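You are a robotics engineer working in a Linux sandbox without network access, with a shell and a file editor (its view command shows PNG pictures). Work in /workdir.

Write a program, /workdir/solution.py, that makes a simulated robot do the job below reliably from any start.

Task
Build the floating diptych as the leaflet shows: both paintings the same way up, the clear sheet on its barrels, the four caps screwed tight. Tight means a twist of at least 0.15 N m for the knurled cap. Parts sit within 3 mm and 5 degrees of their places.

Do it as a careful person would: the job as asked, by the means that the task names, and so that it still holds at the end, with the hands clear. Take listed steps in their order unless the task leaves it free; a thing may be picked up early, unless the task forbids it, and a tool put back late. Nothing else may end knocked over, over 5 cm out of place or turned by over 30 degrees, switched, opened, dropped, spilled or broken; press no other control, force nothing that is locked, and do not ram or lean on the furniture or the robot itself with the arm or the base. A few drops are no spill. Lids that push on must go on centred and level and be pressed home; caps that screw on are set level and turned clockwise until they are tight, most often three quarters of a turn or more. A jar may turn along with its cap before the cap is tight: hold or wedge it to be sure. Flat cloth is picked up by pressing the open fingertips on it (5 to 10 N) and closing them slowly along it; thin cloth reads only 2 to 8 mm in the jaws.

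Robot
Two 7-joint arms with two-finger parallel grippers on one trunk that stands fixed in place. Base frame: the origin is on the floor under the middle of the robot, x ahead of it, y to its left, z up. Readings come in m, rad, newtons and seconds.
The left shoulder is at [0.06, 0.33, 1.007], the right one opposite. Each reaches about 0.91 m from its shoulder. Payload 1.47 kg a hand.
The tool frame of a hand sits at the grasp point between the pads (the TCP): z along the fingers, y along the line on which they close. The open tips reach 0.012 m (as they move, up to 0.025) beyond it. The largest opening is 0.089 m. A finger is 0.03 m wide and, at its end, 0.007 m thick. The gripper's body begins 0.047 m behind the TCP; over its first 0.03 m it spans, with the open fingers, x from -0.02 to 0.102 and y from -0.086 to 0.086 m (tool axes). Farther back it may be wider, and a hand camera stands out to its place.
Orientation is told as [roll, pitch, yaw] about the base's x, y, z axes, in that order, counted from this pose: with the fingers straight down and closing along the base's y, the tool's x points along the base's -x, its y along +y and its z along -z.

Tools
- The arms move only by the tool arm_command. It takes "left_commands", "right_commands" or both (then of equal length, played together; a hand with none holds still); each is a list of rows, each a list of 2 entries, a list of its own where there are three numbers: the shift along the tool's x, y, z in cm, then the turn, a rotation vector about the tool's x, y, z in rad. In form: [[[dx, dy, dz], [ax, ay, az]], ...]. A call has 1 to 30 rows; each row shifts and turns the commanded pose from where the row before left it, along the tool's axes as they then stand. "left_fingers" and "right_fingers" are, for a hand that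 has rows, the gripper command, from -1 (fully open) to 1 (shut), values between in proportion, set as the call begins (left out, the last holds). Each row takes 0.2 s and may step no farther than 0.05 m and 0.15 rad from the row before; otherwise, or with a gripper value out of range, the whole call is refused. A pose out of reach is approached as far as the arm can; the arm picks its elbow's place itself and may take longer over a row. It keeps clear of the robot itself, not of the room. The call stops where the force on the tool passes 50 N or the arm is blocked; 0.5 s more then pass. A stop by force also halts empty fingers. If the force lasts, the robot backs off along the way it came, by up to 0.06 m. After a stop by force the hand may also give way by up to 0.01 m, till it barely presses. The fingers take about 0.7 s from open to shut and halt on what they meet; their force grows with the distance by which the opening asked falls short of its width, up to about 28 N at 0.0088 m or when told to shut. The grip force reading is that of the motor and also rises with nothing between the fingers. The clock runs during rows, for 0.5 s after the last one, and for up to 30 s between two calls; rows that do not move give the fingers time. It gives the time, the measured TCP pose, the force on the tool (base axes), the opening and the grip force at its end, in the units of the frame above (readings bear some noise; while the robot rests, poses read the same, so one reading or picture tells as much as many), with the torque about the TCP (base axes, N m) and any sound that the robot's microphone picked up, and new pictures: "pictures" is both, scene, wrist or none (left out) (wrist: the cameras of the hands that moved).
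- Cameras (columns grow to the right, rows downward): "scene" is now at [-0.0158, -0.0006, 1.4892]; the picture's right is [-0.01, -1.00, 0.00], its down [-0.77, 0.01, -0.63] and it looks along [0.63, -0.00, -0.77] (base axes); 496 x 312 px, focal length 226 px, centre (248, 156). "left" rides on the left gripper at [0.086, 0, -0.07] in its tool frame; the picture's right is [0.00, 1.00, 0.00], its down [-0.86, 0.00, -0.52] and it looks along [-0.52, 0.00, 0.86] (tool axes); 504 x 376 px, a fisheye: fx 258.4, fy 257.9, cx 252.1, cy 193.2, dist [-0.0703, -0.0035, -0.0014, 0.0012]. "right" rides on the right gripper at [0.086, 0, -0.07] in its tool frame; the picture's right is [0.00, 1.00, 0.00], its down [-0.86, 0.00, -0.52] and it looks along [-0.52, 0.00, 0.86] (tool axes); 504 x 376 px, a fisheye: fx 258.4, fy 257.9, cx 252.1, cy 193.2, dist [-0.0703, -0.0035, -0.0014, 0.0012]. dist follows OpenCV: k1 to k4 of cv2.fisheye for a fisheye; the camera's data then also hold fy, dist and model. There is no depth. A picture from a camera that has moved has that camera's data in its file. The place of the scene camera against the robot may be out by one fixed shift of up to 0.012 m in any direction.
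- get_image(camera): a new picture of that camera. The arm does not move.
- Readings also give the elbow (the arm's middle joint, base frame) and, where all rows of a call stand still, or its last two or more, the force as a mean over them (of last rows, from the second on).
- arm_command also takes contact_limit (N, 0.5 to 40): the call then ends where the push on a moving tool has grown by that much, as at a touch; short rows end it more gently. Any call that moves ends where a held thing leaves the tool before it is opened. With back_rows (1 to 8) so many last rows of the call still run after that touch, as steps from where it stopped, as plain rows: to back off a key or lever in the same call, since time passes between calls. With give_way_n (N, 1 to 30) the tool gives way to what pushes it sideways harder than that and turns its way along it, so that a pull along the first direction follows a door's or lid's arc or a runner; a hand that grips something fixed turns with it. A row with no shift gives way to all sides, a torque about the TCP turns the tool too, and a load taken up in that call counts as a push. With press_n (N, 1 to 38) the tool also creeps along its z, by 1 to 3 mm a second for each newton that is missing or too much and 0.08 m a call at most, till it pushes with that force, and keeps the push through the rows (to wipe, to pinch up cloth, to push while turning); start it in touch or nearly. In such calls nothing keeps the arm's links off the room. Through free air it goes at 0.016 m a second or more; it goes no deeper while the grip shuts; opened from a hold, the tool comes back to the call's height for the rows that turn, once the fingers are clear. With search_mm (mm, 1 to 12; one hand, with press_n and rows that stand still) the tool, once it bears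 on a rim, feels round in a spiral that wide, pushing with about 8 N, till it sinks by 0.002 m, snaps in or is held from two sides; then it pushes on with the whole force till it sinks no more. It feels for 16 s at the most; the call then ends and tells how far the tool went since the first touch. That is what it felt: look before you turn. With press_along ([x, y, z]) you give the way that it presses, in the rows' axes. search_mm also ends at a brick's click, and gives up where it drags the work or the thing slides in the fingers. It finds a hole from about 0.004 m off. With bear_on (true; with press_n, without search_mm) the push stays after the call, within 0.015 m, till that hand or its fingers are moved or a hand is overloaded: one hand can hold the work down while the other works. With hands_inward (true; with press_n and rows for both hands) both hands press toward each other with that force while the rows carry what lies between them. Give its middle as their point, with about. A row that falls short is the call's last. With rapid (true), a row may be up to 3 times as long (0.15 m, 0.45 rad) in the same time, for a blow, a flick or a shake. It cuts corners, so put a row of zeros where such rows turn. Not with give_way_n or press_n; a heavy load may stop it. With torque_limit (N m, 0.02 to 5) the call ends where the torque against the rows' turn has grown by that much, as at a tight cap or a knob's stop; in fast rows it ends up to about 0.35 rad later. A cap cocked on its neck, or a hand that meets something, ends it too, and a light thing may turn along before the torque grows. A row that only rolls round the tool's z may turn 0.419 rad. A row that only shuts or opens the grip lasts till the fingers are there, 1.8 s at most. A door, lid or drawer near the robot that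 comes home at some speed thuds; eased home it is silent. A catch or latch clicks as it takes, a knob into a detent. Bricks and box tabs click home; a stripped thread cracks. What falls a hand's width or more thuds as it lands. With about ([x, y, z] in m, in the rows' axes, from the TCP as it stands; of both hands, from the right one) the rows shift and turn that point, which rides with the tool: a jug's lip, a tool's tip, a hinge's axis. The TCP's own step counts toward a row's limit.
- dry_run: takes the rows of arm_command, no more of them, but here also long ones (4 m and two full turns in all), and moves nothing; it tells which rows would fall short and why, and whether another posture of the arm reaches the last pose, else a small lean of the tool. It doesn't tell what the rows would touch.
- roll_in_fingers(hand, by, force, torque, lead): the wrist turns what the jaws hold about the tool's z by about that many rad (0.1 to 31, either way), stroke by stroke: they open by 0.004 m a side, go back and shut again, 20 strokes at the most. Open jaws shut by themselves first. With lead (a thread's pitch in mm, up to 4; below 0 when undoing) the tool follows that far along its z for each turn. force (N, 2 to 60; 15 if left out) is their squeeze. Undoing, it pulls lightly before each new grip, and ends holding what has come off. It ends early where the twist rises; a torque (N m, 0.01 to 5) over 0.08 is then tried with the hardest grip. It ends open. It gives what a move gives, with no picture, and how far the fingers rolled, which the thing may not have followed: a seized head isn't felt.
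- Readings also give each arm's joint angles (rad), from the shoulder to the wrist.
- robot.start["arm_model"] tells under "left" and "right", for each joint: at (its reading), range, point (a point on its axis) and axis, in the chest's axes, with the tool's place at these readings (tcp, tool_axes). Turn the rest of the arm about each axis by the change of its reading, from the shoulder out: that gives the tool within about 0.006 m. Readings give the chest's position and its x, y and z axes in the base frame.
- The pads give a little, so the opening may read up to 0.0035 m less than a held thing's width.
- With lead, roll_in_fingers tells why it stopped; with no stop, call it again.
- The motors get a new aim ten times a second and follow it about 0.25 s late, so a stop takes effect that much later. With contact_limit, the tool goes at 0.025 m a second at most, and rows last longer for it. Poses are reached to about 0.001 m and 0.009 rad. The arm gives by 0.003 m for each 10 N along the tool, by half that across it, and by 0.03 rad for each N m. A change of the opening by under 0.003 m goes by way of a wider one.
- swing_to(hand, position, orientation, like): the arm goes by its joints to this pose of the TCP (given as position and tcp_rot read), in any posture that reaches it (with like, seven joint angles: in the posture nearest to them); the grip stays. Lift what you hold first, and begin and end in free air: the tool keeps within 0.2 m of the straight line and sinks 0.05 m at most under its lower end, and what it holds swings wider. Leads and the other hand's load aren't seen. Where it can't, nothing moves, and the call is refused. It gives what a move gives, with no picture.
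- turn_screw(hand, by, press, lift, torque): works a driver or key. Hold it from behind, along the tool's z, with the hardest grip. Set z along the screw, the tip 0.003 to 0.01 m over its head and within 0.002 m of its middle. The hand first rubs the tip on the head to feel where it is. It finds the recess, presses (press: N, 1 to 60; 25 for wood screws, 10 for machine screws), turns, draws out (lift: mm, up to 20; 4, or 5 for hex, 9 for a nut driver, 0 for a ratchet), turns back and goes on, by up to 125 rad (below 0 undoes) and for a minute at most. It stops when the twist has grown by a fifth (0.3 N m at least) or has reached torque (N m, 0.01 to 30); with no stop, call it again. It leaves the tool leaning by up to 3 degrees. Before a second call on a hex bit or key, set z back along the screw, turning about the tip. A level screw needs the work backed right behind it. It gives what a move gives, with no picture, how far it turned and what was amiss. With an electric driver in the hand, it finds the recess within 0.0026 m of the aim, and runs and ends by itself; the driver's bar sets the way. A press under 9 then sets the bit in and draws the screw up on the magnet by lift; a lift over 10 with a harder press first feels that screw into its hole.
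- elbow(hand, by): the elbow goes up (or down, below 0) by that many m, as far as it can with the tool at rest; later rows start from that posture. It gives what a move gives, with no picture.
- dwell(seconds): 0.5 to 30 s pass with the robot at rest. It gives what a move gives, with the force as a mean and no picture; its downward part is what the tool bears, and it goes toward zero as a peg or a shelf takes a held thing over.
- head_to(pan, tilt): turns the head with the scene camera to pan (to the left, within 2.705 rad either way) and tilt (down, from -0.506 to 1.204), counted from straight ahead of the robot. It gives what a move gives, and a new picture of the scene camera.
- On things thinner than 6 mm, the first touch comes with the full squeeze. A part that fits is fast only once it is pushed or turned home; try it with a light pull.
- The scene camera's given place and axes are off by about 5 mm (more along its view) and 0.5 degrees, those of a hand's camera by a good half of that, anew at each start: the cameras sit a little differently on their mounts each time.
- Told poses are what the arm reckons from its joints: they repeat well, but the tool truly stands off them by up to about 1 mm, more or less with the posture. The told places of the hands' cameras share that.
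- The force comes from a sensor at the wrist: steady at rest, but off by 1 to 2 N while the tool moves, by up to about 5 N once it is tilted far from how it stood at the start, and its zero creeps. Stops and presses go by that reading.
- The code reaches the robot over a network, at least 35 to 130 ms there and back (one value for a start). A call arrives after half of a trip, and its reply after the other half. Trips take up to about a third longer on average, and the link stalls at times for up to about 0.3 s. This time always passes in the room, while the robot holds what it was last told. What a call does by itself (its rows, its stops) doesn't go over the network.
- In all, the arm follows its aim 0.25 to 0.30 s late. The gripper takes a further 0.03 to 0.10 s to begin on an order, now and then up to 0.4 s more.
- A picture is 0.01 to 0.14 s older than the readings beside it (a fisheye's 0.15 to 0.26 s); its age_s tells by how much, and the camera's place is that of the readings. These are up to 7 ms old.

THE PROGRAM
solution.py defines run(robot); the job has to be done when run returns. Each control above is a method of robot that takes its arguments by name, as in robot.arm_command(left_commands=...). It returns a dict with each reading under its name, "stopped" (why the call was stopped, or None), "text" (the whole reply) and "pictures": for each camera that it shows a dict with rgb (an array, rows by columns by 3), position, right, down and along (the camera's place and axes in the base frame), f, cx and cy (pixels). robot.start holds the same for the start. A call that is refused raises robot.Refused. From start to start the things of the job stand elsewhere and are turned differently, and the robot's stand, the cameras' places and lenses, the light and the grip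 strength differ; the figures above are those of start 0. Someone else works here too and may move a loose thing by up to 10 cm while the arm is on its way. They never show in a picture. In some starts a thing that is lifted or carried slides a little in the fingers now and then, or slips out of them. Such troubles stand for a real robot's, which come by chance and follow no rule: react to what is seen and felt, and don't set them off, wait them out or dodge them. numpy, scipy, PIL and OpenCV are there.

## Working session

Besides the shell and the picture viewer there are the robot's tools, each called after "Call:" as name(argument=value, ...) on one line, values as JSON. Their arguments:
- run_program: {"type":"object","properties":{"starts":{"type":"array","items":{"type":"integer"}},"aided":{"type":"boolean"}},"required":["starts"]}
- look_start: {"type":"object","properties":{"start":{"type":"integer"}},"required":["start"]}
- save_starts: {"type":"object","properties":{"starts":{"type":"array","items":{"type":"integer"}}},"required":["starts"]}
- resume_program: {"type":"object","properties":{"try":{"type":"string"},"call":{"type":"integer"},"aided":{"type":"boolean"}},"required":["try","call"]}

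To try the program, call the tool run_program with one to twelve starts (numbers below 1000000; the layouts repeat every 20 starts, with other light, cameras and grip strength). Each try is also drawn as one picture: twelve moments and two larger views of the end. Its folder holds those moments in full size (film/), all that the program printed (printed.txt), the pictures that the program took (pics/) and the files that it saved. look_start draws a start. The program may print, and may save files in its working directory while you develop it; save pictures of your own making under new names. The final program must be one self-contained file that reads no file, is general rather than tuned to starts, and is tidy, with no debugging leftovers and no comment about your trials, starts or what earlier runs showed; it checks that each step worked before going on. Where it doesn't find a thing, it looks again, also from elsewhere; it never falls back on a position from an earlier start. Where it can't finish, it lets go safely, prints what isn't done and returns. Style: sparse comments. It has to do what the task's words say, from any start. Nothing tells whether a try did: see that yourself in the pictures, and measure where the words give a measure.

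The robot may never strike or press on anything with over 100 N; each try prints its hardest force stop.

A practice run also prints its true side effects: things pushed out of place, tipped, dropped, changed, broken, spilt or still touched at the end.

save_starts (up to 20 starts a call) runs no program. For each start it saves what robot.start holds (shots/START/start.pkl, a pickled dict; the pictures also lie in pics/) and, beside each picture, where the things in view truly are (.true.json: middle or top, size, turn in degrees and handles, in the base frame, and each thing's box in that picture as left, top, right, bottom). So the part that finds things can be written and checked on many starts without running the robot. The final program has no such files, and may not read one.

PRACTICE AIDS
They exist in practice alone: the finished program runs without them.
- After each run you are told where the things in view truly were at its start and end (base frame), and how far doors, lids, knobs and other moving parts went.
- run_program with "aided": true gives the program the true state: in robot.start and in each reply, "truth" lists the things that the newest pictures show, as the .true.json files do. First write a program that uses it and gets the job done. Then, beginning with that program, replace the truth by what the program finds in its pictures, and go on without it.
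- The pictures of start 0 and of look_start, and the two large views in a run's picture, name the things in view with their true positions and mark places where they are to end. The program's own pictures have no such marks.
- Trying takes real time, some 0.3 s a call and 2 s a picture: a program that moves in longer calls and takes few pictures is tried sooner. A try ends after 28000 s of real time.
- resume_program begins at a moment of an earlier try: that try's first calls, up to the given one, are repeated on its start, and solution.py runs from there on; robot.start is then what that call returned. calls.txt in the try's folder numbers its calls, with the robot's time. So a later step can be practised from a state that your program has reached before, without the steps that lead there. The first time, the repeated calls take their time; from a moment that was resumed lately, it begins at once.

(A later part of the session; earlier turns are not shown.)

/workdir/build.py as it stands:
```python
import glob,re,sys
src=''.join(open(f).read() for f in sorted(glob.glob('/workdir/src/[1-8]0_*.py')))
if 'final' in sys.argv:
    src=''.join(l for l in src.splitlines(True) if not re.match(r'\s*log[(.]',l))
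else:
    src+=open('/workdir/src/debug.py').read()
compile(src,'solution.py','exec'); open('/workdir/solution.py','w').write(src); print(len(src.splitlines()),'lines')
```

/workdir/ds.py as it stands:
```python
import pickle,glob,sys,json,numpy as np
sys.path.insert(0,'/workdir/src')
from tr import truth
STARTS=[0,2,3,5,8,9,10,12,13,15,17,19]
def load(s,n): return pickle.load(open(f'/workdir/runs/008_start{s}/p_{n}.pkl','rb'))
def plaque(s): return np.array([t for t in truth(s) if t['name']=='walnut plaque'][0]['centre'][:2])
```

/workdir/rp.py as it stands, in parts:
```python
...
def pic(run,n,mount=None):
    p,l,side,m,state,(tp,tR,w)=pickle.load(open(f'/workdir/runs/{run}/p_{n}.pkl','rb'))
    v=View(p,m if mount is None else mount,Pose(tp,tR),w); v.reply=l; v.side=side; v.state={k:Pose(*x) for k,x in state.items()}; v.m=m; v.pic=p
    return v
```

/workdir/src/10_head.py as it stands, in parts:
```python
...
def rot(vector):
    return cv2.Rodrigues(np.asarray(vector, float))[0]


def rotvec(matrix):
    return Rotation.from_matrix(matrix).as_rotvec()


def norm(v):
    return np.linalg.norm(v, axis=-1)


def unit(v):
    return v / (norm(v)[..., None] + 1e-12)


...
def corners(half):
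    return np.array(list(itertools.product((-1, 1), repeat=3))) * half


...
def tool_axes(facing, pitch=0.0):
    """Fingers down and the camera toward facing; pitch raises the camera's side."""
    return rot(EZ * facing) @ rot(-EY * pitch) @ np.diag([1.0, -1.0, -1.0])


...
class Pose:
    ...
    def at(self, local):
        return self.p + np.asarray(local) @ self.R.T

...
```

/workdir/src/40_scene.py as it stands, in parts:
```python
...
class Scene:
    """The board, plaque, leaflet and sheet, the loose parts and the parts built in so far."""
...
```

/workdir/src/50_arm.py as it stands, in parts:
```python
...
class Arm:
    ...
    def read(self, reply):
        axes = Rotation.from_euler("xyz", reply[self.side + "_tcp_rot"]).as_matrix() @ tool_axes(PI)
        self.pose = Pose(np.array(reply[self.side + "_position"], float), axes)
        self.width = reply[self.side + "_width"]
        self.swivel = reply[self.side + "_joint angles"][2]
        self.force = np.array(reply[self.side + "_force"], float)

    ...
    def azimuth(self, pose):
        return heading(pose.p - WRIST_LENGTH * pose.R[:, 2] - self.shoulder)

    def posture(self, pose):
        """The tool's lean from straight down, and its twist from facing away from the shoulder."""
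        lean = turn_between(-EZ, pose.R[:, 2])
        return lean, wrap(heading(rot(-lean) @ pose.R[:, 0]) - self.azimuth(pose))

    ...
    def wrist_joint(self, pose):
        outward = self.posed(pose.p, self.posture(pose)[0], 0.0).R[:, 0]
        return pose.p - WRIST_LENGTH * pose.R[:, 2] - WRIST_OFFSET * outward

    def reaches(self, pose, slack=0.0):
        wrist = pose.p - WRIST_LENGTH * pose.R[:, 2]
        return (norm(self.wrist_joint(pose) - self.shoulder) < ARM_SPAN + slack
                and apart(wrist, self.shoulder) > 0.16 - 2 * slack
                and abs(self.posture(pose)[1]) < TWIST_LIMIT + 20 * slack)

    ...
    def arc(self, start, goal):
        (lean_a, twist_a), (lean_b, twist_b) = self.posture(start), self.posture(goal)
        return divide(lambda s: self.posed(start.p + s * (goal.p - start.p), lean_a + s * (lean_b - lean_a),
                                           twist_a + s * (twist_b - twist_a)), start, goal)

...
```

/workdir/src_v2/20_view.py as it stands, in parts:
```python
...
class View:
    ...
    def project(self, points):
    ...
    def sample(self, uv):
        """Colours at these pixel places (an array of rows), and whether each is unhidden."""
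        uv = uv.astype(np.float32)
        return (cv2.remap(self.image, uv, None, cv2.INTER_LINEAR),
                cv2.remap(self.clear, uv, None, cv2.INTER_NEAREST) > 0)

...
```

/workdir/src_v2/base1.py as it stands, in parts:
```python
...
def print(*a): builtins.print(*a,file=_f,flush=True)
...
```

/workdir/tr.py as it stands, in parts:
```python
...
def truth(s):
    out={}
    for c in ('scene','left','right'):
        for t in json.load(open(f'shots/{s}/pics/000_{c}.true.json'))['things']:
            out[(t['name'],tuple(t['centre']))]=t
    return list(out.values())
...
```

```bash
cd /workdir; sed -n 331,800p src/60_job.py
```

```text
        if abs(arm.width - kind.width) > 0.0035:
            arm.let_go(kind.opening)
            raise Mishap(f"the fingers missed the {part.name}")
        grip = plan.tool.inverse() @ part.pose
        grip.p += (plan.tool.p[2] - arm.pose.p[2]) * EZ @ plan.tool.R
        grip.p[1] = 0.0
        self.hold = Hold(arm, part, grip)
        arm.load = grip.at(corners(kind.half))
        if is_ready(part):
            self.measure_grip(arm.look())
        if arm.move(arm.raised(arm.pose)):
            raise Mishap(f"the {part.name} slipped out")

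    def measure_grip(self, view):
        """Sees where between the fingers the part stands, before it is lifted."""
        hold, kind = self.hold, self.hold.part.kind
        spread = [0.002, 0.0004, 1e-5] + ([1e-5] * 3 if kind.round else [0.003, 0.003, 0.01])
        starts = [hold.pose.moved(hold.axes[:, 0] * shift) for shift in (0.0, -0.004, 0.004, -0.008, 0.008)]
        found = max((fit([view], kind.outline, start, spread, (4, 3, 2), hold.axes) for start in starts), key=lambda f: f.count)
        log("grip rest", (found.pose.p - hold.pose.p) @ hold.axes * 1000, round(found.share, 2), found.count)
        if not found.good(0.5, 9):
            raise Mishap(f"the {hold.part.name} can't be made out in the fingers")
        hold.set_pose(found.pose)

    def measure_slide(self, view):
        """Sees whether the part has slid down or turned in the fingers; gives by how much."""
        hold, kind = self.hold, self.hold.part.kind
        if not hold.is_firm():
            raise Mishap(f"the {hold.part.name} is no longer held as it was")
        before = hold.pose
        kept = fit([view], kind.outline, before, [0.0004, 0.0003, 0.0002, 0.002, 0.002, 0.005], (3, 2), hold.axes)
        spread = [0.0004, 0.0003, 0.002, 0.002, 0.01, 0.005] if kind is CAP else [0.002, 0.0004, 0.002, 0.005, 0.1, 0.01]
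        slid = max((fit([view], kind.outline, before.moved(-EZ * drop), spread, (5, 3, 2, 2), hold.axes)
                    for drop in (0.002, 0.005, 0.008)), key=lambda f: f.count)
        log("grip air", (kept.pose.p - before.p) @ hold.axes * 1000, round(kept.share, 2), kept.count, "|", (slid.pose.p - before.p) @ hold.axes * 1000, rotvec(slid.pose.R @ before.R.T) @ hold.axes, round(slid.share, 2), slid.count)
        if slid.good(0.55, 9) and slid.share > kept.share + 0.2:
            log("SLID")
            hold.set_pose(slid.pose)
        return max(norm(hold.pose.p - before.p), 0.03 * hold.pose.angle_to(before))

    def put_aside(self):
        """Sets the held part down on a free spot; a barrel that lay on its side is stood up."""
        scene, hold = self.scene, self.hold
        arm, part, kind = hold.arm, hold.part, hold.part.kind
        pitch = math.asin(arm.pose.R[2, 0])
        offset = (hold.grip.p - EZ * fingertip(kind.width)) @ tool_axes(0.0, pitch)[0]
        upend = kind is LYING and pitch < 0.05 and offset < -0.0015
        options = []
        for x, y, twist in itertools.product(np.arange(-0.12, 0.3, 0.03), np.arange(-0.56, 0.15, 0.035),
                                             (0.0,) if upend else (0.0, 1.0, -1.0, 1.7, -1.7)):
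            spot = scene.board.at([x, y, 0])
            margin = kind.half[0] + 0.02
            if len({scene.height(spot + nudge) for nudge in corners(margin)}) > 1 or scene.height(spot) > scene.board.p[2] + 0.001:
                continue
            outward = heading(spot - arm.shoulder)
            axes = tool_axes(outward + twist, 1.05 if upend else pitch)
            pose = Pose(spot, axes @ hold.grip.R)
            if kind is PAINTING:
                pose = pose.levelled()
            pose.p[2] = scene.height(spot) + kind.extent(pose.R, EZ)
            askew = 0.0 if kind.round or upend else max(0.0, abs(wrap(pose.yaw - outward)) - 1.8) * (kind is PAINTING)
            options.append((3 * apart(spot, scene.plaque.p) + 0.1 * abs(twist) + 2 * askew
                            + 12 * max(0.0, (0.56 if upend else 0.38) - apart(spot, arm.shoulder)), pose))
        for _, pose in sorted(options, key=lambda option: option[0]):
            tool = hold.tool_for(pose)
            if scene.room(pose.at(corners(kind.half)), but=part) > 0.04 and arm.reaches(tool) and arm.reaches(tool.moved(EZ * 0.07)):
                points = arm.points(tool, kind.opening)
                if scene.room(points, but=part) > 0.015 and scene.headroom(points) > -0.003:
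                    break
        else:
            raise Mishap("there is no free spot on the table")
        log("aside", part.name, pose.p, upend, arm.posture(tool))
        arm.travel(tool)
        arm.lower(tool.moved(-EZ * 0.008), 0.03, force=3)
        pose = arm.pose @ hold.grip
        part.kind = BARREL if upend else kind
        part.pose = Pose.flat([*pose.p[:2], scene.height(pose.p) + part.kind.half[2]], 0.0 if part.kind.round else pose.yaw)
        self.hold = None
        arm.let_go(kind.opening)

    # -------- building in

    def hover(self, seat):
        """Brings the held part over its seat and measures both from there; gives the tool pose that seats it."""
        hold, scene, kind = self.hold, self.scene, self.hold.part.kind
        for _ in range(4):
            tool = self.seat_tool(hold, seat)[1]
            if tool is None:
                raise Mishap("the seat is out of reach with this grip")
            hold.arm.travel(tool.moved(EZ * HOVER))
            view = hold.arm.look()
            slid = self.measure_slide(view)
            moved = scene.track_plaque(view, hold.arm.load_hulls())
            if moved is None:
                self.refind_plaque(hold.arm)
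            elif max(moved, slid) < 0.004:
                target = scene.plaque @ seat
                if kind.round:
                    target = Pose(target.p + self.sight_stud(view, target.p), hold.pose.levelled().R)
                return hold.tool_for(target)
        raise Mishap("the seat keeps shifting")

    def sight_stud(self, view, point):
        """How far the stud stands from this point, as the stud itself or the barrel around it shows."""
        scene = self.scene
        outline, height, trust = (barrel_rim, BARREL_H, 0.9) if scene.sheet_on else (stud_outline, STUD_HEIGHT, 0.6)
        guess = Pose.flat([*point[:2], scene.plaque.p[2] + height / 2])
        found = fit([view.without(self.hold.arm.load_hulls())], outline, guess, level_spread(0.0015, 1e-5, 1e-5), (4, 3, 2))
        log("stud", (found.pose.p - guess.p) * 1000, round(found.share, 2), found.count)
        return (found.pose.p - guess.p) * trust * found.good(0.6, 14)

    def insert(self, seat):
        """Lowers the held part into its pocket or onto its stud."""
        arm, part = self.hold.arm, self.hold.part
        tool = self.hover(seat)
        if part.kind is CAP:
            # Off centre, the cap tells how high it stands on the stud's tip.
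            rim = arm.lower(tool.moved(tool.R[:, 1] * 0.0035 - EZ * 0.003), 0.018) - 0.003
            through = rim - 0.0018
            log("stud tip", rim * 1000)
        else:
            rim, through = (STUD_HEIGHT, STUD_HEIGHT - 0.006) if part.kind is BARREL else (2 * POCKET[2], 0.0018)
            arm.move(tool.moved(EZ * (rim + 0.005)), shift=0.02, contact_limit=4)
        if not feel_for_hole({arm: tool}, rim, through):
            arm.move(arm.raised(arm.pose))
            raise Mishap(f"the {part.name} won't go in")
        short = arm.pose.p[2] - tool.p[2]
        if part.kind is BARREL and short > 0.003:
            arm.move(arm.pose.moved(-EZ * short), shift=0.005, contact_limit=8, give_way_n=2)
        part.pose = self.scene.plaque @ seat
        self.hold = None
        arm.let_go(part.kind.width + 0.008)

    def is_seated(self, arm, kind, seat):
        """Looks from where the hand is and, in doubt, once more from another side."""
        scene = self.scene
        spread = [0.003, 0.003, 0.001, 0.05, 0.05, 0.05] if kind is PAINTING else level_spread(0.003, 1e-5, 1e-5)
        for again in (False, True):
            point = scene.plaque.at(seat.p)
            view = self.view_of(arm, point, heading(point - arm.shoulder) - arm.sign * 0.9, 0.08) if again else arm.look()
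            scene.track_plaque(view)
            place = scene.plaque @ seat
            found = fit([view], barrel_rim if kind is BARREL else kind.outline, place, spread, (5, 3, 2))
            log("seated?", kind.name, (found.pose.p - place.p) * 1000, rotvec(found.pose.R @ place.R.T) * 57.3, round(found.share, 2), found.count)
            if found.good(0.5, 12) and found.pose.angle_to(place) < 0.035 \
                    and apart(found.pose.p, place.p) < (0.0025 if kind is PAINTING else 0.004):
                return True
        return False

    def install(self, name, seat):
        for _ in range(4):
            part, plan = self.approach(name, seat)
            self.pick(part, plan)
            if plan.direct:
                break
            self.put_aside()
        else:
            raise Mishap(f"the {name} can't be brought into a good grip")
        self.insert(seat)
        if not self.is_seated(plan.arm, part.kind, seat):
            if part.kind is not PAINTING:
                self.scene.sightings = []
            raise Mishap(f"the {name} is not on its seat")
        self.scene.forget(part)
        self.scene.seats.append(Part(part.kind, seat, name))
```

```bash
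cd /workdir; cat rp.py; cat tr.py | head -40; cat t26.py; cat ed.py; cat lg.sh; cat sm.py; ls runs; ls runs/011_start60 | head -30
```

```text
import vt,pickle
from vt import *
def _l(*a):
    print(*[np.round(x,4) if isinstance(x,np.ndarray) else x for x in a])
vt.log=_l
def pic(run,n,mount=None):
    p,l,side,m,state,(tp,tR,w)=pickle.load(open(f'/workdir/runs/{run}/p_{n}.pkl','rb'))
    v=View(p,m if mount is None else mount,Pose(tp,tR),w); v.reply=l; v.side=side; v.state={k:Pose(*x) for k,x in state.items()}; v.m=m; v.pic=p
    return v
import json,sys
def truth(s):
    out={}
    for c in ('scene','left','right'):
        for t in json.load(open(f'shots/{s}/pics/000_{c}.true.json'))['things']:
            out[(t['name'],tuple(t['centre']))]=t
    return list(out.values())
if __name__=='__main__':
  for s in range(20):
    print('--',s)
    for t in sorted(truth(s),key=lambda t:t['name']): print('  ',t['name'][:14].ljust(14),t['centre'],t['yaw'],t['tilt'],t['foot_top_z'],t['size'] if t['name'][0] in 'bw' else '', [k for k in t if k not in('name','centre','yaw','tilt','foot_top_z','size','box')] or '')
from rp import *
import glob,tr
T={52:(0.534,-0.332,0.7495),63:(0.439,-0.437,0.7495),59:(0.361,-0.173,0.7495),60:(0.794,-0.33,0.7495)}
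for s,p in T.items():
    p=np.array(p); rows=[]
    L=open(f'runs/011_start{s}/log.txt').read().split('\n')
    N=0
    for l in L:
        if ' aside barrel' in l: break
        if '   pic' in l: N=int(l.split()[2])
    for n in range(12,min(N+1,70)):
        v=pic(f'011_start{s}',n); uv=v.project(p); d=norm(v.eye.p-p)
        if not(20<uv[0]<480 and 20<uv[1]<350 and v.clear[int(uv[1]),int(uv[0])] and 0.13<d<0.40): continue
        sc=Scene(); sc.__dict__.update(v.state)
        vv=v.without([sc.leaflet_hull(),sc.plaque.at(corners(PLAQUE+0.002)-EZ*PLAQUE[2]),sc.plaque.at(corners(PLAQUE+0.002)+EZ*0.015)])
        r=search(vv,lying_barrel_outline,np.r_[p[:2]+[0.01,0.02],0.754],0.16,0.0015,LYING.turns,8,0.2)
        o=[]
        for score,pose in r:
            f=fit([vv],lying_barrel_outline,pose,level_spread(0.004,0.004,0.1),(3,2))
            o.append((apart(v.slide(pose.p,p[2]),p)<0.007,score,f.share,f.pose))
        t=[x for x in o if x[0]]; fa=[x for x in o if not x[0]]
        print(s,n,'d%.2f'%d,'true',['%.2f %.2f'%x[1:3]+' e%s y%.2f'%(((v.slide(x[3].p,p[2])-p)[:2]*1e3).round(1),x[3].yaw) for x in t[:1]],'false',['%.2f %.2f'%x[1:3] for x in fa[:4]])
def sub(f,*pairs):
    f='/workdir/src/'+f
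    s=open(f).read()
    for a,b in zip(pairs[::2],pairs[1::2]):
        assert s.count(a)==1,(f,s.count(a),a)
        s=s.replace(a,b)
    open(f,'w').write(s)
def between(f,a,b,new):
    f='/workdir/src/'+f
    s=open(f).read()
    assert s.count(a)==1,(f,s.count(a),a)
    i=s.index(a); j=s.index(b,i+1) if b else len(s)
    open(f,'w').write(s[:i]+new+s[j:])
#!/bin/bash
# lg.sh run start [from] [to] : condensed log
awk -v a=${3:-0} -v b=${4:-9999} '$1>=a && $1<=b' runs/$1_start$2/log.txt | grep -v " read \|   move\|   pic" | cut -c1-${W:-200}
import sys,glob,re
for d in sorted(glob.glob(f'/workdir/runs/{sys.argv[1]}_start*')):
    L=open(d+'/log.txt').read().split('\n')
    out=[];n=0;cur=''
    for l in L:
        m=re.match(r'\d+ == (.*)',l)
        if m:
            if n: out.append(f'{cur}{n}')
            n=0;t=m.group(1);cur='P' if 'painting' in t else 'B' if 'barrel' in t else 'S' if 'sheet' in t else 'C'
        if re.match(r'\d+ probe',l): n+=1
    rolls=[];r=0
    for l in L:
        m=re.search(r'fingers rolled: (-?[\d.]+)',l)
        if m: r+=float(m.group(1))
        if m and 'stopped' in l: rolls.append(round(r,1));r=0
    sw=max([abs(float(x)) for l in L for x in re.findall(r' q \(\S+ \S+ ([-\d.]+)\)',l)] or [0])
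    print(d.split('start')[-1],' '.join(out),'rolls',rolls,'swivel',sw,'surveys',sum(' survey ' in l for l in L),'aside',sum(' aside ' in l for l in L))
    for l in L:
        if re.search('MISHAP|SOUND|CRASH|SLID|Error',l): print('    ',l[:150])
002_start1
003_start7
004_start0
005_start7
006_start7
007_start7
008_start0
008_start10
008_start12
008_start13
008_start15
008_start17
008_start19
008_start2
008_start3
008_start5
008_start8
008_start9
009_start27
009_start36
009_start38
010_start42
010_start44
010_start46
010_start47
010_start56
010_start58
011_start42
011_start44
011_start46
011_start52
011_start58
011_start59
011_start60
011_start63
012_start58
013_start58
calls.txt
film
film.png
log.txt
p_1.pkl
p_10.pkl
p_100.pkl
p_101.pkl
p_102.pkl
p_103.pkl
p_104.pkl
p_105.pkl
p_106.pkl
p_107.pkl
p_108.pkl
p_109.pkl
p_11.pkl
p_110.pkl
p_111.pkl
p_112.pkl
p_113.pkl
p_114.pkl
p_115.pkl
p_116.pkl
p_117.pkl
p_118.pkl
p_119.pkl
p_12.pkl
p_120.pkl
p_121.pkl
```

View /workdir/start0/pics/000_scene.png

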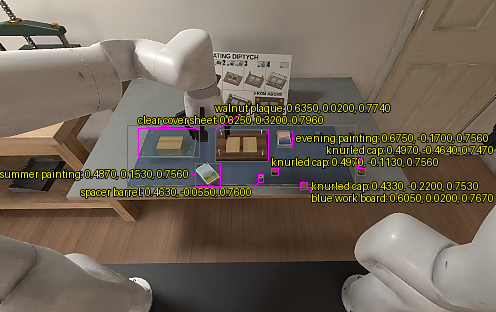

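```bash
cd /workdir; python build.py; for s in 52 63 59 60; do echo "== $s"; grep -n " aside barrel" runs/011_start$s/log.txt | head -2; done; W=200 ./lg.sh 011 52 | grep -v "probe\|grip \|stud \|seated\|plaque \[" | sed -n 1,70p
```

```text
1718 lines
== 52
== 63
697:329 aside barrel [0.3353 -0.0150 0.7584] False ([-0.2289 0.2000 0.0000] 0)
719:344 aside barrel [0.3353 -0.0150 0.7584] False ([-0.2259 0.1974 0.0000] 0)
== 59
230:152 aside barrel [0.4361 -0.0149 0.7584] False ([-0.1952 0.2330 0.0000] 0)
244:164 aside barrel [0.4361 -0.0149 0.7584] False ([-0.1920 0.2292 0.0000] 0)
== 60
221:159 aside barrel [0.4868 0.0192 0.7578] False ([0.0937 -0.1145 0.0000] 0)
247:180 aside barrel [0.4868 0.0192 0.7578] False ([-0.0950 0.1161 0.0000] 0)
3 overview 0.8769 (0.6312) (0.747) ((0.51 [0.5782 0.4165 0.7960]) (0.23 [0.4342 0.0285 0.7960]) (0.23 [0.6942 0.1405 0.7960]))
3 == calibrating the left camera
22 calibrate left [0.5851 0.1201 0.7668] [0.5851 0.1201 0.7668] [0.1780 -0.2096 -0.6437] 0.97 [-2.9 -2.6 -4.7 7.3 -2.3 3.6]
22 == finding the sheet
25 sheet [0.5749 0.4200 0.7957] -0 0.94 119
25 == calibrating the right camera
40 calibrate right [0.5857 0.1214 0.7723] [0.5857 0.1215 0.7684] [0.0 -0.5 3.5] 0.98 [0.1 2.0 -5.0 -0.0 -1.0 4.4]
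40 == setting the summer painting
50 board [0.5556 0.1201 0.7504] 0.004 0.67 leaflet [0.7623 0.0526 0.7414] -0.065 0.59 [-0.0045 0.0024 0.0000]
50 survey ((summer [0.4381 -0.0600 0.7579] 0.45) (evening [0.3944 0.0520 0.7579] 0.43) (barrel [0.6267 -0.3176 0.7614] 0.46) (barrel [0.6369 -0.1958 0.7614] 0.42) (barrel [0.4155 -0.3637 0.7524] 0.42)
50 plan summer [0.4381 -0.0600 0.7579] right 0.93 True lean/twist ([-0.0364 0.1455 0.0000] -0.348)
52 examine summer ((0.99 0 1 123) (1 0.01 1 123)) 0.7 [0.4377 -0.0583 0.7568] -2.9
67 == setting the evening painting
67 plan evening [0.3944 0.0520 0.7579] right 0.21 True lean/twist ([-0.0000 -0.0000 0.0000] -2.153)
70 examine evening ((1.04 0 1 123) (1 0.01 1 123) (1 0.01 1 123) (1 0.01 1 123) (1 0.01 1 123)) 0.77 [0.3941 0.0530 0.7579] -1.3
85 == setting a barrel
85 plan barrel [0.6267 -0.3176 0.7614] right 0.51 True lean/twist ([0.0000 -0.4500 0.0000] -0.02733)
87 examine barrel ((1.06 0 1 40)) 0.89 [0.6269 -0.3163 0.7614] -0
99 == setting a barrel
99 plan barrel [0.4155 -0.3637 0.7524] right 0 True lean/twist ([-0.0000 0.0000 0.0000] 0.09617)
101 examine barrel ((1.04 0 1 40)) 0.84 [0.4164 -0.3619 0.7524] -0
113 == setting a barrel
113 plan barrel [0.6369 -0.1958 0.7614] right 0.07 True lean/twist ([0.0000 -0.1500 0.0000] -0.2436)
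115 examine barrel ((1.06 0 1 40)) 0.91 [0.6369 -0.1960 0.7614] -0
128 == setting a barrel
138 survey ((barrelL [0.5913 -0.1980 0.7599] 0.31) (cap [0.6737 -0.3091 0.7574] 0.19) (cap [0.5139 -0.1473 0.7574] 0.17) (cap [0.3667 -0.1280 0.7484] 0.15)) 15
138 plan barrel [0.5913 -0.1980 0.7599] right 0.02 False lean/twist ([-0.1961 0.2270 0.0000] 0.4119)
140 examine barrel ((0.47 0 0.42 10)) 0.42 [0.5896 -0.2038 0.7599] 1.15
140 plan barrel [0.5455 -0.3320 0.7524] right 0.15 True lean/twist ([0.1500 0.0000 -0.0000] 1.651)
142 examine barrel ((0.41 0 0.35 14)) 0.52 [0.5364 -0.3315 0.7524] -0
142 plan barrel [0.6544 0.0213 0.7779] right 5.23 False lean/twist ([0.0070 -0.2999 0.0000] 2.57)
144 examine barrel ((0.06 0 0 0)) 0.35 [0.6494 0.0313 0.7779] 0.02
144 plan barrel [0.5361 -0.3316 0.7509] right 0.08 False lean/twist ([0.2998 -0.0110 0.0000] -1.441)
147 examine barrel ((0.25 0.04 0.25 6)) 0.53 [0.5379 -0.3199 0.7505] 1.52
147 plan barrel [0.5942 -0.2019 0.7599] right 0.07 False lean/twist ([0.1978 0.2255 -0.0000] -0.8489)
149 examine barrel ((0.43 0 0.38 9)) 0.53 [0.5879 -0.1962 0.7599] -0.24
149 plan barrel [0.5923 -0.1990 0.7599] right 0.04 False lean/twist ([-0.2464 0.1711 0.0000] 0.6379)
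151 examine barrel ((0.43 0 0.38 9)) 0.37 [0.5900 -0.2051 0.7599] 1.27
168 survey ((barrel [0.6382 0.3097 0.7614] 0.04) (cap [0.5943 -0.1999 0.7574] 0.2) (cap [0.5137 -0.1471 0.7574] 0.18) (cap [0.6753 -0.3087 0.7574] 0.12) (cap [0.3644 -0.1287 0.7484] 0.05)) 15
168 plan barrel [0.6382 0.3097 0.7614] left 6.34 True lean/twist ([0.0000 0.0000 -0.0000] -1.275)
171 examine barrel ((0.26 0 0.2 8)) 0.18 [0.6488 0.3218 0.7614] -0
171 plan barrel [0.6291 0.3527 0.7614] left 6.88 True lean/twist ([-0.0000 -0.0000 0.0000] -0.3021)
174 examine barrel ((0.18 0 0.12 5)) 0.25 [0.6366 0.3586 0.7614] -0
174 MISHAP setting a barrel the barrel can't be made out
174 == setting a barrel
174 plan barrel [0.5230 0.4882 0.7614] left 6.87 True lean/twist ([0.0000 0.0000 -0.0000] -0.3295)
177 plan barrel [0.6181 0.3294 0.7614] left 6.86 True lean/twist ([0.0000 -0.0000 0.0000] 0.263)
180 examine barrel ((0.28 0 0.23 9)) 0.46 [0.6211 0.3253 0.7614] -0
180 plan barrel [0.6221 0.3244 0.7614] left 6.86 True lean/twist ([0.0000 -0.0000 0.0000] 0.2762)
183 examine barrel ((0.3 0 0.25 10)) 0.45 [0.6213 0.3253 0.7614] 0
194 survey ((barrelL [0.5344 -0.3297 0.7509] 0.28) (cap [0.5051 -0.1351 0.7574] 0.21) (cap [0.3659 -0.1283 0.7484] 0.2) (cap [0.6738 -0.3088 0.7574] 0.18) (cap [0.5939 -0.2007 0.7574] 0.16)) 17
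194 plan barrel [0.5344 -0.3297 0.7509] right 0.19 False lean/twist ([0.2967 -0.0447 0.0000] -1.546)
196 examine barrel ((0.33 0.01 0.33 8)) 0.53 [0.5337 -0.3199 0.7508] 1.86
196 plan barrel [0.3452 -0.1491 0.7509] right 5.2 False lean/twist ([0.1940 0.2288 -0.0000] -1.066)
198 examine barrel ((0.43 0 0.38 9)) 0.43 [0.3424 -0.1403 0.7509] -0.44
208 survey ((barrelL [0.5416 -0.3274 0.7509] 0.13) (cap [0.5940 -0.2001 0.7574] 0.2) (cap [0.5130 -0.1480 0.7574] 0.17) (cap [0.6743 -0.3084 0.7574] 0.16) (cap [0.3653 -0.1283 0.7484] 0.02)) 14
225 survey ((barrel [0.6265 0.3050 0.7614] 0.01) (cap [0.5143 -0.1484 0.7574] 0.19) (cap [0.5945 -0.2009 0.7574] 0.18) (cap [0.6738 -0.3094 0.7574] 0.17) (cap [0.3675 -0.1281 0.7484] 0.13)) 25
225 plan barrel [0.6265 0.3050 0.7614] left 6.26 True lean/twist ([0.0000 -0.0000 0.0000] 1.614)
228 examine barrel ((0.4 0 0.35 14)) 0.5 [0.6374 0.3174 0.7614] 0
228 plan barrel [0.6363 0.3173 0.7614] left 6.65 True lean/twist ([0.0000 0.0000 -0.0000] -1.03)
231 examine barrel ((0.26 0 0.2 8)) 0.3 [0.6413 0.3214 0.7614] -0
231 plan barrel [0.6262 0.3480 0.7614] left 6.86 True lean/twist ([-0.0000 -0.0000 0.0000] 0.2287)
234 examine barrel ((0.16 0 0.1 4)) 0.25 [0.6380 0.3575 0.7614] 0
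234 MISHAP setting a barrel the barrel can't be made out
234 == setting a barrel
234 plan barrel [0.6187 0.3215 0.7614] left 6.88 True lean/twist ([0.0000 0.0000 -0.0000] -0.5085)
237 examine barrel ((0.16 0 0.1 4)) 0.19 [0.6136 0.3215 0.7614] 0
237 plan barrel [0.6232 0.3391 0.7614] left 6.88 True lean/twist ([-0.0000 -0.0000 0.0000] -0.5395)
240 examine barrel ((0.31 0 0.28 11)) 0.47 [0.6232 0.3369 0.7614] -0
240 plan barrel [0.6216 0.3356 0.7614] left 6.87 True lean/twist ([-0.0000 -0.0000 0.0000] 0.5146)
```

```bash
cd /workdir; python - <<'E'
import tr
for s in (0,3,12,19):
    print('--',s)
    for t in sorted(tr.truth(s),key=lambda t:t['name']): print('  ',t['name'][:14].ljust(14),t['centre'],t['yaw'],t['tilt'],t['foot_top_z'],t['size'] if 'barrel' in t['name'] else '')
E
cat vt.py
```

```text
-- 0
   blue work boar [0.605, 0.02, 0.767] -90.0 0 [0.74, 0.794] 
   clear cover sh [0.625, 0.32, 0.796] -90.0 0 [0.794, 0.798] 
   evening painti [0.675, -0.17, 0.756] -90.0 0 [0.749, 0.764] 
   knurled cap    [0.497, -0.113, 0.756] -62.0 0 [0.749, 0.763] 
   knurled cap    [0.433, -0.22, 0.753] -61.0 33 [0.737, 0.768] 
   knurled cap    [0.497, -0.464, 0.747] 152.0 0 [0.74, 0.754] 
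   knurled cap    [0.777, -0.256, 0.753] -141.0 32 [0.737, 0.768] 
   spacer barrel  [0.713, -0.491, 0.751] 164.0 0 [0.74, 0.762] [0.019, 0.018, 0.022]
   spacer barrel  [0.463, -0.055, 0.76] 145.0 0 [0.749, 0.771] [0.019, 0.018, 0.022]
   spacer barrel  [0.794, -0.33, 0.749] 93.0 90 [0.737, 0.761] [0.019, 0.018, 0.022]
   spacer barrel  [0.696, -0.325, 0.76] -179.0 0 [0.749, 0.771] [0.019, 0.018, 0.022]
   summer paintin [0.487, 0.153, 0.756] -51.0 0 [0.749, 0.764] 
   walnut plaque  [0.635, 0.02, 0.774] -90.0 0 [0.749, 0.8] 
-- 3
   blue work boar [0.455, 0.02, 0.767] -90.0 0 [0.74, 0.794] 
   clear cover sh [0.475, 0.32, 0.796] -90.0 0 [0.794, 0.798] 
   diptych leafle [0.74, 0.144, 0.873] -93.0 0 [0.74, 1.005] 
   evening painti [0.334, -0.008, 0.756] -131.0 0 [0.749, 0.764] 
   knurled cap    [0.557, -0.226, 0.756] -15.0 0 [0.749, 0.763] 
   knurled cap    [0.282, -0.175, 0.752] -165.0 30 [0.739, 0.766] 
   knurled cap    [0.338, -0.427, 0.753] -76.0 35 [0.739, 0.767] 
   knurled cap    [0.309, -0.282, 0.756] 46.0 0 [0.749, 0.763] 
   spacer barrel  [0.439, -0.437, 0.749] -170.0 90 [0.74, 0.758] [0.019, 0.018, 0.022]
   spacer barrel  [0.295, -0.331, 0.76] -171.0 0 [0.749, 0.771] [0.019, 0.018, 0.022]
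   spacer barrel  [0.301, -0.133, 0.76] -118.0 0 [0.749, 0.771] [0.019, 0.018, 0.022]
   spacer barrel  [0.526, -0.286, 0.76] 137.0 0 [0.749, 0.771] [0.019, 0.018, 0.022]
   summer paintin [0.406, -0.201, 0.756] 139.0 0 [0.749, 0.764] 
   walnut plaque  [0.485, 0.02, 0.774] -90.0 0 [0.749, 0.8] 
-- 12
   blue work boar [0.555, 0.12, 0.767] -90.0 0 [0.74, 0.794] 
   clear cover sh [0.575, 0.42, 0.796] -90.0 0 [0.794, 0.798] 
   evening painti [0.393, 0.052, 0.756] -165.0 0 [0.749, 0.764] 
   knurled cap    [0.513, -0.148, 0.756] 111.0 0 [0.749, 0.763] 
   knurled cap    [0.673, -0.31, 0.756] -171.0 0 [0.749, 0.763] 
   knurled cap    [0.593, -0.201, 0.756] 97.0 0 [0.749, 0.763] 
   knurled cap    [0.364, -0.128, 0.747] -19.0 0 [0.74, 0.754] 
   spacer barrel  [0.414, -0.362, 0.751] -40.0 0 [0.74, 0.762] [0.019, 0.018, 0.022]
   spacer barrel  [0.534, -0.332, 0.749] -1.0 90 [0.737, 0.761] [0.019, 0.018, 0.022]
   spacer barrel  [0.625, -0.317, 0.76] 59.0 0 [0.749, 0.771] [0.019, 0.018, 0.022]
   spacer barrel  [0.635, -0.197, 0.76] -56.0 0 [0.749, 0.771] [0.019, 0.018, 0.022]
   summer paintin [0.436, -0.06, 0.756] 104.0 0 [0.749, 0.764] 
   walnut plaque  [0.585, 0.12, 0.774] -90.0 0 [0.749, 0.8] 
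-- 19
   blue work boar [0.555, 0.02, 0.767] -90.0 0 [0.74, 0.794] 
   clear cover sh [0.575, 0.32, 0.796] -90.0 0 [0.794, 0.798] 
   evening painti [0.662, -0.18, 0.756] -122.0 0 [0.749, 0.764] 
   knurled cap    [0.771, -0.293, 0.747] -27.0 0 [0.74, 0.754] 
   knurled cap    [0.384, -0.229, 0.753] 87.0 39 [0.739, 0.767] 
   knurled cap    [0.57, -0.289, 0.756] 32.0 0 [0.749, 0.763] 
   knurled cap    [0.552, -0.427, 0.753] 25.0 33 [0.737, 0.768] 
   spacer barrel  [0.455, 0.017, 0.76] -37.0 0 [0.749, 0.771] [0.019, 0.018, 0.022]
   spacer barrel  [0.688, -0.342, 0.76] 175.0 0 [0.749, 0.771] [0.019, 0.018, 0.022]
   spacer barrel  [0.689, 0.031, 0.76] -79.0 0 [0.749, 0.771] [0.019, 0.018, 0.022]
   spacer barrel  [0.361, -0.173, 0.749] -96.0 90 [0.737, 0.761] [0.019, 0.018, 0.022]
   summer paintin [0.422, -0.11, 0.756] 113.0 0 [0.749, 0.764] 
   walnut plaque  [0.585, 0.02, 0.774] -90.0 0 [0.749, 0.8] 
import glob,sys,os
sys.path.insert(0,'/workdir')
for f in sorted(glob.glob('/workdir/src/[1-4]*_*.py')): exec(compile(open(f).read(),f,'exec'))
from ds import *
from PIL import Image
np.set_printoptions(precision=2,suppress=True,linewidth=170)
def tool_of(l,h): return Pose(np.array(l[h+'_position']),Rotation.from_euler('xyz',l[h+'_tcp_rot']).as_matrix()@tool_axes(PI))
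def mk(p,l,h='right',mount=None):
    if 'dist' not in p: return View(p)
    return View(p,mount,tool_of(l,h),l[h+'_width'])
def draw(v,outline,pose,sc=2,crop=None,reach=2,txt=''):
    im=v.image.copy(); im[v.clear==0]=im[v.clear==0]*0.7+[50,0,0]
    im=cv2.resize(im.clip(0,255).astype(np.uint8),None,fx=sc,fy=sc,interpolation=cv2.INTER_CUBIC)
    if outline is not None:
        local,normal,found,w=find_edges(v,pose,outline,reach)
        uv=v.project(pose.at(local)); r=((found-uv)*normal).sum(1)
        for a,ri,wi in zip(uv,r,w):
            cv2.circle(im,tuple(((a+0.5)*sc-0.5).round().astype(int).tolist()),1,(0,255,0) if abs(ri)<0.9 and wi>0.15 else (255,0,0),-1)
    if crop:
        c=((v.project(pose.p)+0.5)*sc).round().astype(int); k=crop*sc
        im=np.pad(im,((k,k),(k,k),(0,0)))[max(0,c[1]):max(0,c[1])+2*k,max(0,c[0]):max(0,c[0])+2*k]
        im=np.pad(im,((0,2*k-im.shape[0]),(0,2*k-im.shape[1]),(0,0)))
    im=np.ascontiguousarray(im); cv2.putText(im,txt,(2,12),0,0.4,(255,255,0),1)
    return im
def grid(ims,cols,out='/workdir/v/a.png'):
    ims=list(ims); h=max(i.shape[0] for i in ims); w=max(i.shape[1] for i in ims)
    ims=[np.pad(i,((0,h-i.shape[0]),(0,w-i.shape[1]),(0,0))) for i in ims]
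    ims+=[np.zeros_like(ims[0])]*(-len(ims)%cols)
    Image.fromarray(np.vstack([np.hstack(ims[i:i+cols]) for i in range(0,len(ims),cols)])).save(out)
```

```bash
cd /workdir; ls *.py; python - <<'E'
import pickle,numpy as np
np.set_printoptions(precision=3,suppress=True,linewidth=170)
s=pickle.load(open('shots/0/start.pkl','rb'))
m=s['arm_model']['right']
for k,v in m.items(): print(k,np.array(v).tolist())
E
grep -ln "def fk\|def ik" *.py
```

```text
build.py
chk.py
ds.py
e1.py
ed.py
mont.py
rp.py
sm.py
solution.py
t1.py
t10.py
t11.py
t12.py
t13.py
t14.py
t15.py
t16.py
t17.py
t18.py
t19.py
t2.py
t20.py
t21.py
t22.py
t23.py
t24.py
t25.py
t26.py
t27.py
t3.py
t4.py
t5.py
t6.py
t7.py
t8.py
t9.py
tr.py
vt.py
at [-0.78732, -0.25918, -0.04346, 1.93278, -0.01065, 1.46643, 2.31361]
range [[-3.05433, 3.05433], [-2.02458, 2.05949], [-3.05433, 3.05433], [-0.05236, 3.15905], [-3.05433, 3.05433], [-1.65806, 3.10669], [-3.05433, 3.05433]]
point [[0.06, -0.33, 0.0], [0.06, -0.33, 0.0], [0.007, -0.2768, 0.2832], [0.0412, -0.3143, 0.2967], [0.2763, -0.5718, 0.3385], [0.2763, -0.5718, 0.3385], [0.3279, -0.6278, 0.2416]]
axis [[0.0, 0.0, 1.0], [0.7085, 0.7057, 0.0], [-0.1808, 0.1815, 0.9666], [0.7374, 0.6754, 0.0111], [0.6727, -0.7327, -0.1029], [0.7367, 0.6762, 0.0006], [0.0013, -0.0006, -1.0]]
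slides [False, False, False, False, False, False, False]
tcp [0.328, -0.6279, 0.0918]
tool_axes [[-1.0, 0.0001, -0.0013], [0.0001, 1.0, -0.0006], [0.0013, -0.0006, -1.0]]
```

```bash
cd /workdir; cat > kin.py <<'E'
import glob,sys,pickle
for f in sorted(glob.glob('/workdir/src/[1-7]0_*.py')): exec(compile(open(f).read(),f,'exec'))
np.set_printoptions(precision=2,suppress=True,linewidth=170)
def log(*a): pass
S=pickle.load(open('/workdir/shots/0/start.pkl','rb'))
class RB: start=S
def fk(side,q):
    m=S['arm_model'][side]; T=Pose(np.array(S['chest position'],float),np.eye(3)); ax=[];pt=[]
    for a,p,x,qq in zip(m['at'],m['point'],m['axis'],q):
        p=np.array(p); x=unit(np.array(x)); ax.append(T.R@x); pt.append(T.at(p))
        R=rot(x*(qq-a)); T=T@Pose(p-R@p,R)
    return T@Pose(np.array(m['tcp']),np.array(m['tool_axes']).T),np.array(ax),np.array(pt)
def ik(side,q,goal,n=30):
    q=np.array(q,float)
    for _ in range(n):
        T,ax,pt=fk(side,q); e=np.r_[goal.p-T.p,0.3*rotvec(goal.R@T.R.T)]
        J=np.vstack([np.cross(ax,T.p-pt).T,0.3*ax.T])
        q+=J.T@np.linalg.solve(J@J.T+1e-5*np.eye(6),e)
    return q,norm(e),np.linalg.svd(J)[1].min()
def follow(arm,goal):
    q,_,_=ik(arm.side,[-arm.sign*arm.azimuth(arm.home),-0.3,0,2.1,0,1.3,0],arm.home)
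    sm=9
    for p in arm.arc(arm.home,goal):
        q,e,s=ik(arm.side,q,p,8); sm=min(sm,s)
    return q,e,sm
if __name__=='__main__':
  arm=Arm(RB,'right',Scene())
  print(follow(arm,arm.home))
  for d in (0.35,0.45,0.55,0.65):
    for tw in (0,0.8,1.57,-1.57,2.2):
        p=np.array([0.06+d,-0.3,0.78]); g=Pose(p,tool_axes(tw,1.05))
        q,e,s=follow(arm,g); T,ax,pt=fk('right',q)
        print(d,tw,q,round(e,4),round(s,3),'wj',pt[5],arm.wrist_joint(g),'elbow',pt[3],arm.reaches(g),np.round(arm.posture(g)[1],2))
E
python kin.py
```

```text
Traceback (most recent call last):
  File "/workdir/kin.py", line 2, in <module>
    for f in sorted(glob.glob('/workdir/src/[1-7]0_*.py')): exec(compile(open(f).read(),f,'exec'))
                                                                 ~~~~~~~^^^^^^^^^^^^^^^^^^^^^^^^^
  File "/workdir/src/70_sheet.py", line 4
    def notch(self, arm, sheet, back=0.0):
IndentationError: unexpected indent
```

```bash
cd /workdir; sed -i "2s#.*#exec(compile(''.join(open(f).read() for f in sorted(glob.glob('/workdir/src/[1-7]0_*.py'))),'all','exec'))#" kin.py; python kin.py
```

```text
(array([-0.61, -0.57, -0.06,  2.39, -0.04,  1.33, -0.66]), np.float64(3.6350671928976764e-16), np.float64(0.1481319379177978))
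0.35 0 [ 2.62 -1.09 -2.56  2.93  0.07 -1.81 -0.53] 0.0 0.026 wj [ 0.16 -0.26  0.85] [ 0.16 -0.32  0.84] elbow [ 0.32 -0.45  1.1 ] False -0.22
0.35 0.8 [ 0.56  0.23 -0.91  2.83  1.9   1.15 -2.89] 0.0 0.06 wj [ 0.27 -0.41  0.97] [ 0.2  -0.41  0.89] elbow [ 0.16 -0.31  1.29] True 1.35
0.35 1.57 [-0.23  0.41 -0.21  2.37  1.04  1.29 -2.82] 0.0 0.132 wj [ 0.39 -0.48  0.97] [ 0.34 -0.5   0.93] elbow [ 0.22 -0.38  1.26] True 2.05
0.35 -1.57 [-1.39 -1.04  2.01  2.34  0.08  0.95  2.05] 0.0 0.083 wj [ 0.34 -0.1   0.93] [ 0.35 -0.11  0.94] elbow [ 0.06 -0.06  1.14] True -2.18
0.35 2.2 [-0.33  0.61  0.04  1.99  0.54  1.49 -2.8 ] 0.0 0.132 wj [ 0.49 -0.46  0.96] [ 0.48 -0.48  0.96] elbow [ 0.26 -0.4   1.22] True 2.49
0.45 0 [ 2.61 -0.92 -2.5   2.71  0.16 -1.44 -0.5 ] 0.0 0.03 wj [ 0.26 -0.26  0.84] [ 0.26 -0.31  0.84] elbow [ 0.3  -0.43  1.15] True -0.13
0.45 0.8 [ 0.14  0.34 -0.4   2.53  1.94  1.04 -2.77] 0.0 0.084 wj [ 0.37 -0.41  0.96] [ 0.3  -0.41  0.88] elbow [ 0.21 -0.33  1.27] True 1.19
0.45 1.57 [-0.32  0.59 -0.04  2.05  1.03  1.29 -2.65] 0.0 0.133 wj [ 0.47 -0.48  0.96] [ 0.44 -0.5   0.93] elbow [ 0.26 -0.4   1.22] True 1.96
0.45 -1.57 [-1.82 -0.97  2.19  2.01 -0.21  1.01  2.16] 0.0 0.044 wj [ 0.45 -0.11  0.94] [ 0.44 -0.1   0.93] elbow [ 0.16 -0.09  1.15] True -2.07
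0.45 2.2 [-0.38  0.86  0.16  1.54  0.5   1.62 -2.63] 0.0 0.104 wj [ 0.59 -0.47  0.96] [ 0.58 -0.48  0.95] elbow [ 0.3  -0.42  1.16] True 2.44
0.55 0 [ 2.56 -0.98 -2.39  2.4   0.23 -1.19 -0.67] 0.0 0.022 wj [ 0.37 -0.25  0.85] [ 0.36 -0.31  0.84] elbow [ 0.3  -0.45  1.14] True -0.09
0.55 0.8 [-0.07  0.51 -0.13  2.19  1.89  0.91 -2.63] 0.0 0.096 wj [ 0.46 -0.4   0.96] [ 0.4  -0.42  0.87] elbow [ 0.25 -0.35  1.24] True 1.1
0.55 1.57 [-0.37  0.81  0.1   1.65  0.96  1.3  -2.45] 0.0 0.111 wj [ 0.56 -0.49  0.95] [ 0.54 -0.5   0.92] elbow [ 0.29 -0.42  1.17] True 1.89
0.55 -1.57 [-0.02  0.99  0.6   1.5  -1.31  1.73  2.58] 0.0 0.075 wj [ 0.57 -0.12  0.96] [ 0.54 -0.1   0.93] elbow [ 0.33 -0.3   1.13] True -1.99
0.55 2.2 [-0.34  1.3   0.27  0.76  0.43  1.89 -2.39] 0.0 0.037 wj [ 0.68 -0.48  0.95] [ 0.68 -0.48  0.95] elbow [ 0.34 -0.42  1.04] False 2.41
0.65 0 [ 0.46  0.7  -0.41  1.9   3.11  0.45 -2.82] 0.0 0.018 wj [ 0.53 -0.28  0.97] [ 0.46 -0.31  0.84] elbow [ 0.27 -0.25  1.2 ] True -0.07
0.65 0.8 [-0.2   0.73  0.07  1.81  1.74  0.76 -2.45] 0.0 0.098 wj [ 0.55 -0.4   0.95] [ 0.5  -0.42  0.87] elbow [ 0.29 -0.37  1.19] True 1.04
0.65 1.57 [-0.38  1.15  0.21  1.07  0.83  1.38 -2.19] 0.0 0.067 wj [ 0.65 -0.49  0.94] [ 0.64 -0.5   0.92] elbow [ 0.33 -0.43  1.08] True 1.85
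0.65 -1.57 [ 0.2   1.29  0.39  0.83 -1.28  1.72  2.26] 0.0 0.049 wj [ 0.65 -0.11  0.94] [ 0.64 -0.1   0.93] elbow [ 0.34 -0.25  1.04] True -1.93
0.65 2.2 [ 9.87  3.44  1.08 -0.99 -7.4   0.32 -7.48] 0.7074 0.001 wj [-0.05 -0.11  0.57] [ 0.78 -0.48  0.95] elbow [ 0.18 -0.32  0.73] False 2.38
```

```bash
cd /workdir; cat t27.py; python t27.py 2>&1 | tail -30
```

```text
from rp import *
ims=[]
for n in (25,33,20):
    v=pic('011_start42',n); v.image=255*(v.image/255)**0.8
    ims.append(draw(v,painting_outline,Pose.flat([0.585,0.048,0.775],-0.035),2,130 if n!=20 else 100,txt=f'#{n}'))
grid(ims,3)
```

```bash
cd /workdir; cat > t28.py <<'E'
from rp import *
import glob,tr,re
for d in sorted(glob.glob('runs/009_*')+glob.glob('runs/01[01]_*')):
    s=int(d.split('start')[1]); run=d[5:]
    T=tr.truth(s%20)
    L=open(d+'/log.txt').read().split('\n'); ns=[]
    for l in L:
        if ' survey ' in l: break
        if '   pic' in l: ns.append(int(l.split()[2]))
    out={'cap':[],'barrel':[]}
    for n in ns[-5:]:
      try: v=pic(run,n)
      except Exception as e: continue
      for t in T:
        k=t['name'].split()[-1]
        if k not in out: continue
        p=np.array(t['centre']); uv=v.project(p)
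        if not(20<uv[0]<480 and 20<uv[1]<350 and v.clear[int(uv[1]),int(uv[0])] and norm(v.eye.p-p)<0.4): continue
        pts=p+corners(np.array([0.005,0.005,0.003]))
        c,_=v.sample(v.project(pts)[None]); r,g,b=np.log(c[0].mean(0)+3)
        out[k].append(r-b)
    if out['cap']: print(run,'cap',np.percentile(out['cap'],[0,10,50,100]),'barrel',np.percentile(out['barrel'],[0,50,90,100]))
E
python t28.py
```

```text
009_start27 cap [0.16 0.43 0.9  1.09] barrel [-0.08 -0.03  0.02  0.05]
009_start36 cap [0.1  0.15 0.99 1.12] barrel [-0.16 -0.12 -0.02  0.  ]
009_start38 cap [0.24 0.46 0.99 1.3 ] barrel [-0.05  0.06  0.11  0.11]
010_start42 cap [0.18 0.45 1.02 1.1 ] barrel [-0.12 -0.01  0.05  0.08]
010_start44 cap [0.1  0.17 0.8  1.07] barrel [-0.13 -0.08  0.01  0.04]
010_start46 cap [0.2  0.22 0.34 1.07] barrel [-0.01 -0.    0.07  0.12]
010_start47 cap [0.33 0.41 0.79 0.99] barrel [-0.2  -0.14 -0.07 -0.06]
010_start56 cap [0.66 0.75 0.96 1.12] barrel [-0.18 -0.1  -0.04 -0.02]
010_start58 cap [0.13 0.13 1.05 1.31] barrel [-0.08  0.05  0.12  0.16]
011_start42 cap [0.17 0.41 0.98 1.11] barrel [-0.1  -0.03  0.04  0.06]
011_start44 cap [0.1  0.17 0.8  1.08] barrel [-0.14 -0.06  0.01  0.04]
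011_start46 cap [0.2  0.23 0.37 1.1 ] barrel [-0.01  0.02  0.08  0.12]
011_start52 cap [0.17 0.18 0.57 0.98] barrel [-0.19 -0.03  0.01  0.03]
011_start58 cap [0.13 0.15 1.02 1.32] barrel [-0.07  0.04  0.12  0.17]
011_start59 cap [0.53 0.76 1.13 1.23] barrel [-0.14 -0.01  0.08  0.08]
011_start60 cap [0.46 0.48 0.82 1.05] barrel [-0.02  0.02  0.14  0.14]
011_start63 cap [0.33 0.35 1.03 1.26] barrel [-0.05  0.02  0.11  0.17]
```

```bash
cd /workdir; sed -i 's#pts=p+corners(np.array(\[0.005,0.005,0.003\]))#pts=p+np.r_[corners(0.003),corners(0.006)]#; s#r,g,b=np.log(c\[0\].mean(0)+3)#r,g,b=np.log(c[0]+3).T#; s#out\[k\].append(r-b)#out[k].append(np.percentile(r-b,80))#' t28.py; python t28.py
```

```text
009_start27 cap [0.8  0.82 1.   1.17] barrel [-0.02  0.01  0.12  0.14]
009_start36 cap [0.23 0.43 1.05 1.16] barrel [-0.09 -0.02  0.02  0.04]
009_start38 cap [0.5  0.66 1.03 1.29] barrel [-0.01  0.09  0.16  0.17]
010_start42 cap [0.54 0.71 1.07 1.14] barrel [-0.08  0.06  0.1   0.11]
010_start44 cap [0.24 0.5  0.86 1.15] barrel [-0.02  0.02  0.09  0.1 ]
010_start46 cap [0.26 0.31 1.02 1.38] barrel [0.01 0.08 0.13 0.14]
010_start47 cap [0.57 0.64 0.9  1.13] barrel [-0.16 -0.06  0.03  0.03]
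010_start56 cap [0.68 0.76 0.98 1.14] barrel [-0.08 -0.03  0.02  0.04]
010_start58 cap [0.54 0.76 1.09 1.34] barrel [-0.03  0.17  0.2   0.21]
011_start42 cap [0.49 0.64 1.08 1.14] barrel [-0.03  0.04  0.08  0.09]
011_start44 cap [0.15 0.49 0.85 1.15] barrel [-0.05  0.03  0.08  0.1 ]
011_start46 cap [0.24 0.3  0.95 1.16] barrel [0.   0.1  0.13 0.14]
011_start52 cap [0.23 0.5  0.84 1.14] barrel [-0.12 -0.02  0.03  0.07]
011_start58 cap [0.6  0.91 1.13 1.37] barrel [-0.03  0.16  0.21  0.22]
011_start59 cap [0.82 1.02 1.17 1.26] barrel [-0.01  0.1   0.13  0.14]
011_start60 cap [0.52 0.54 0.99 1.18] barrel [0.01 0.12 0.18 0.21]
011_start63 cap [0.43 0.71 1.17 1.3 ] barrel [0.01 0.12 0.16 0.2 ]
```

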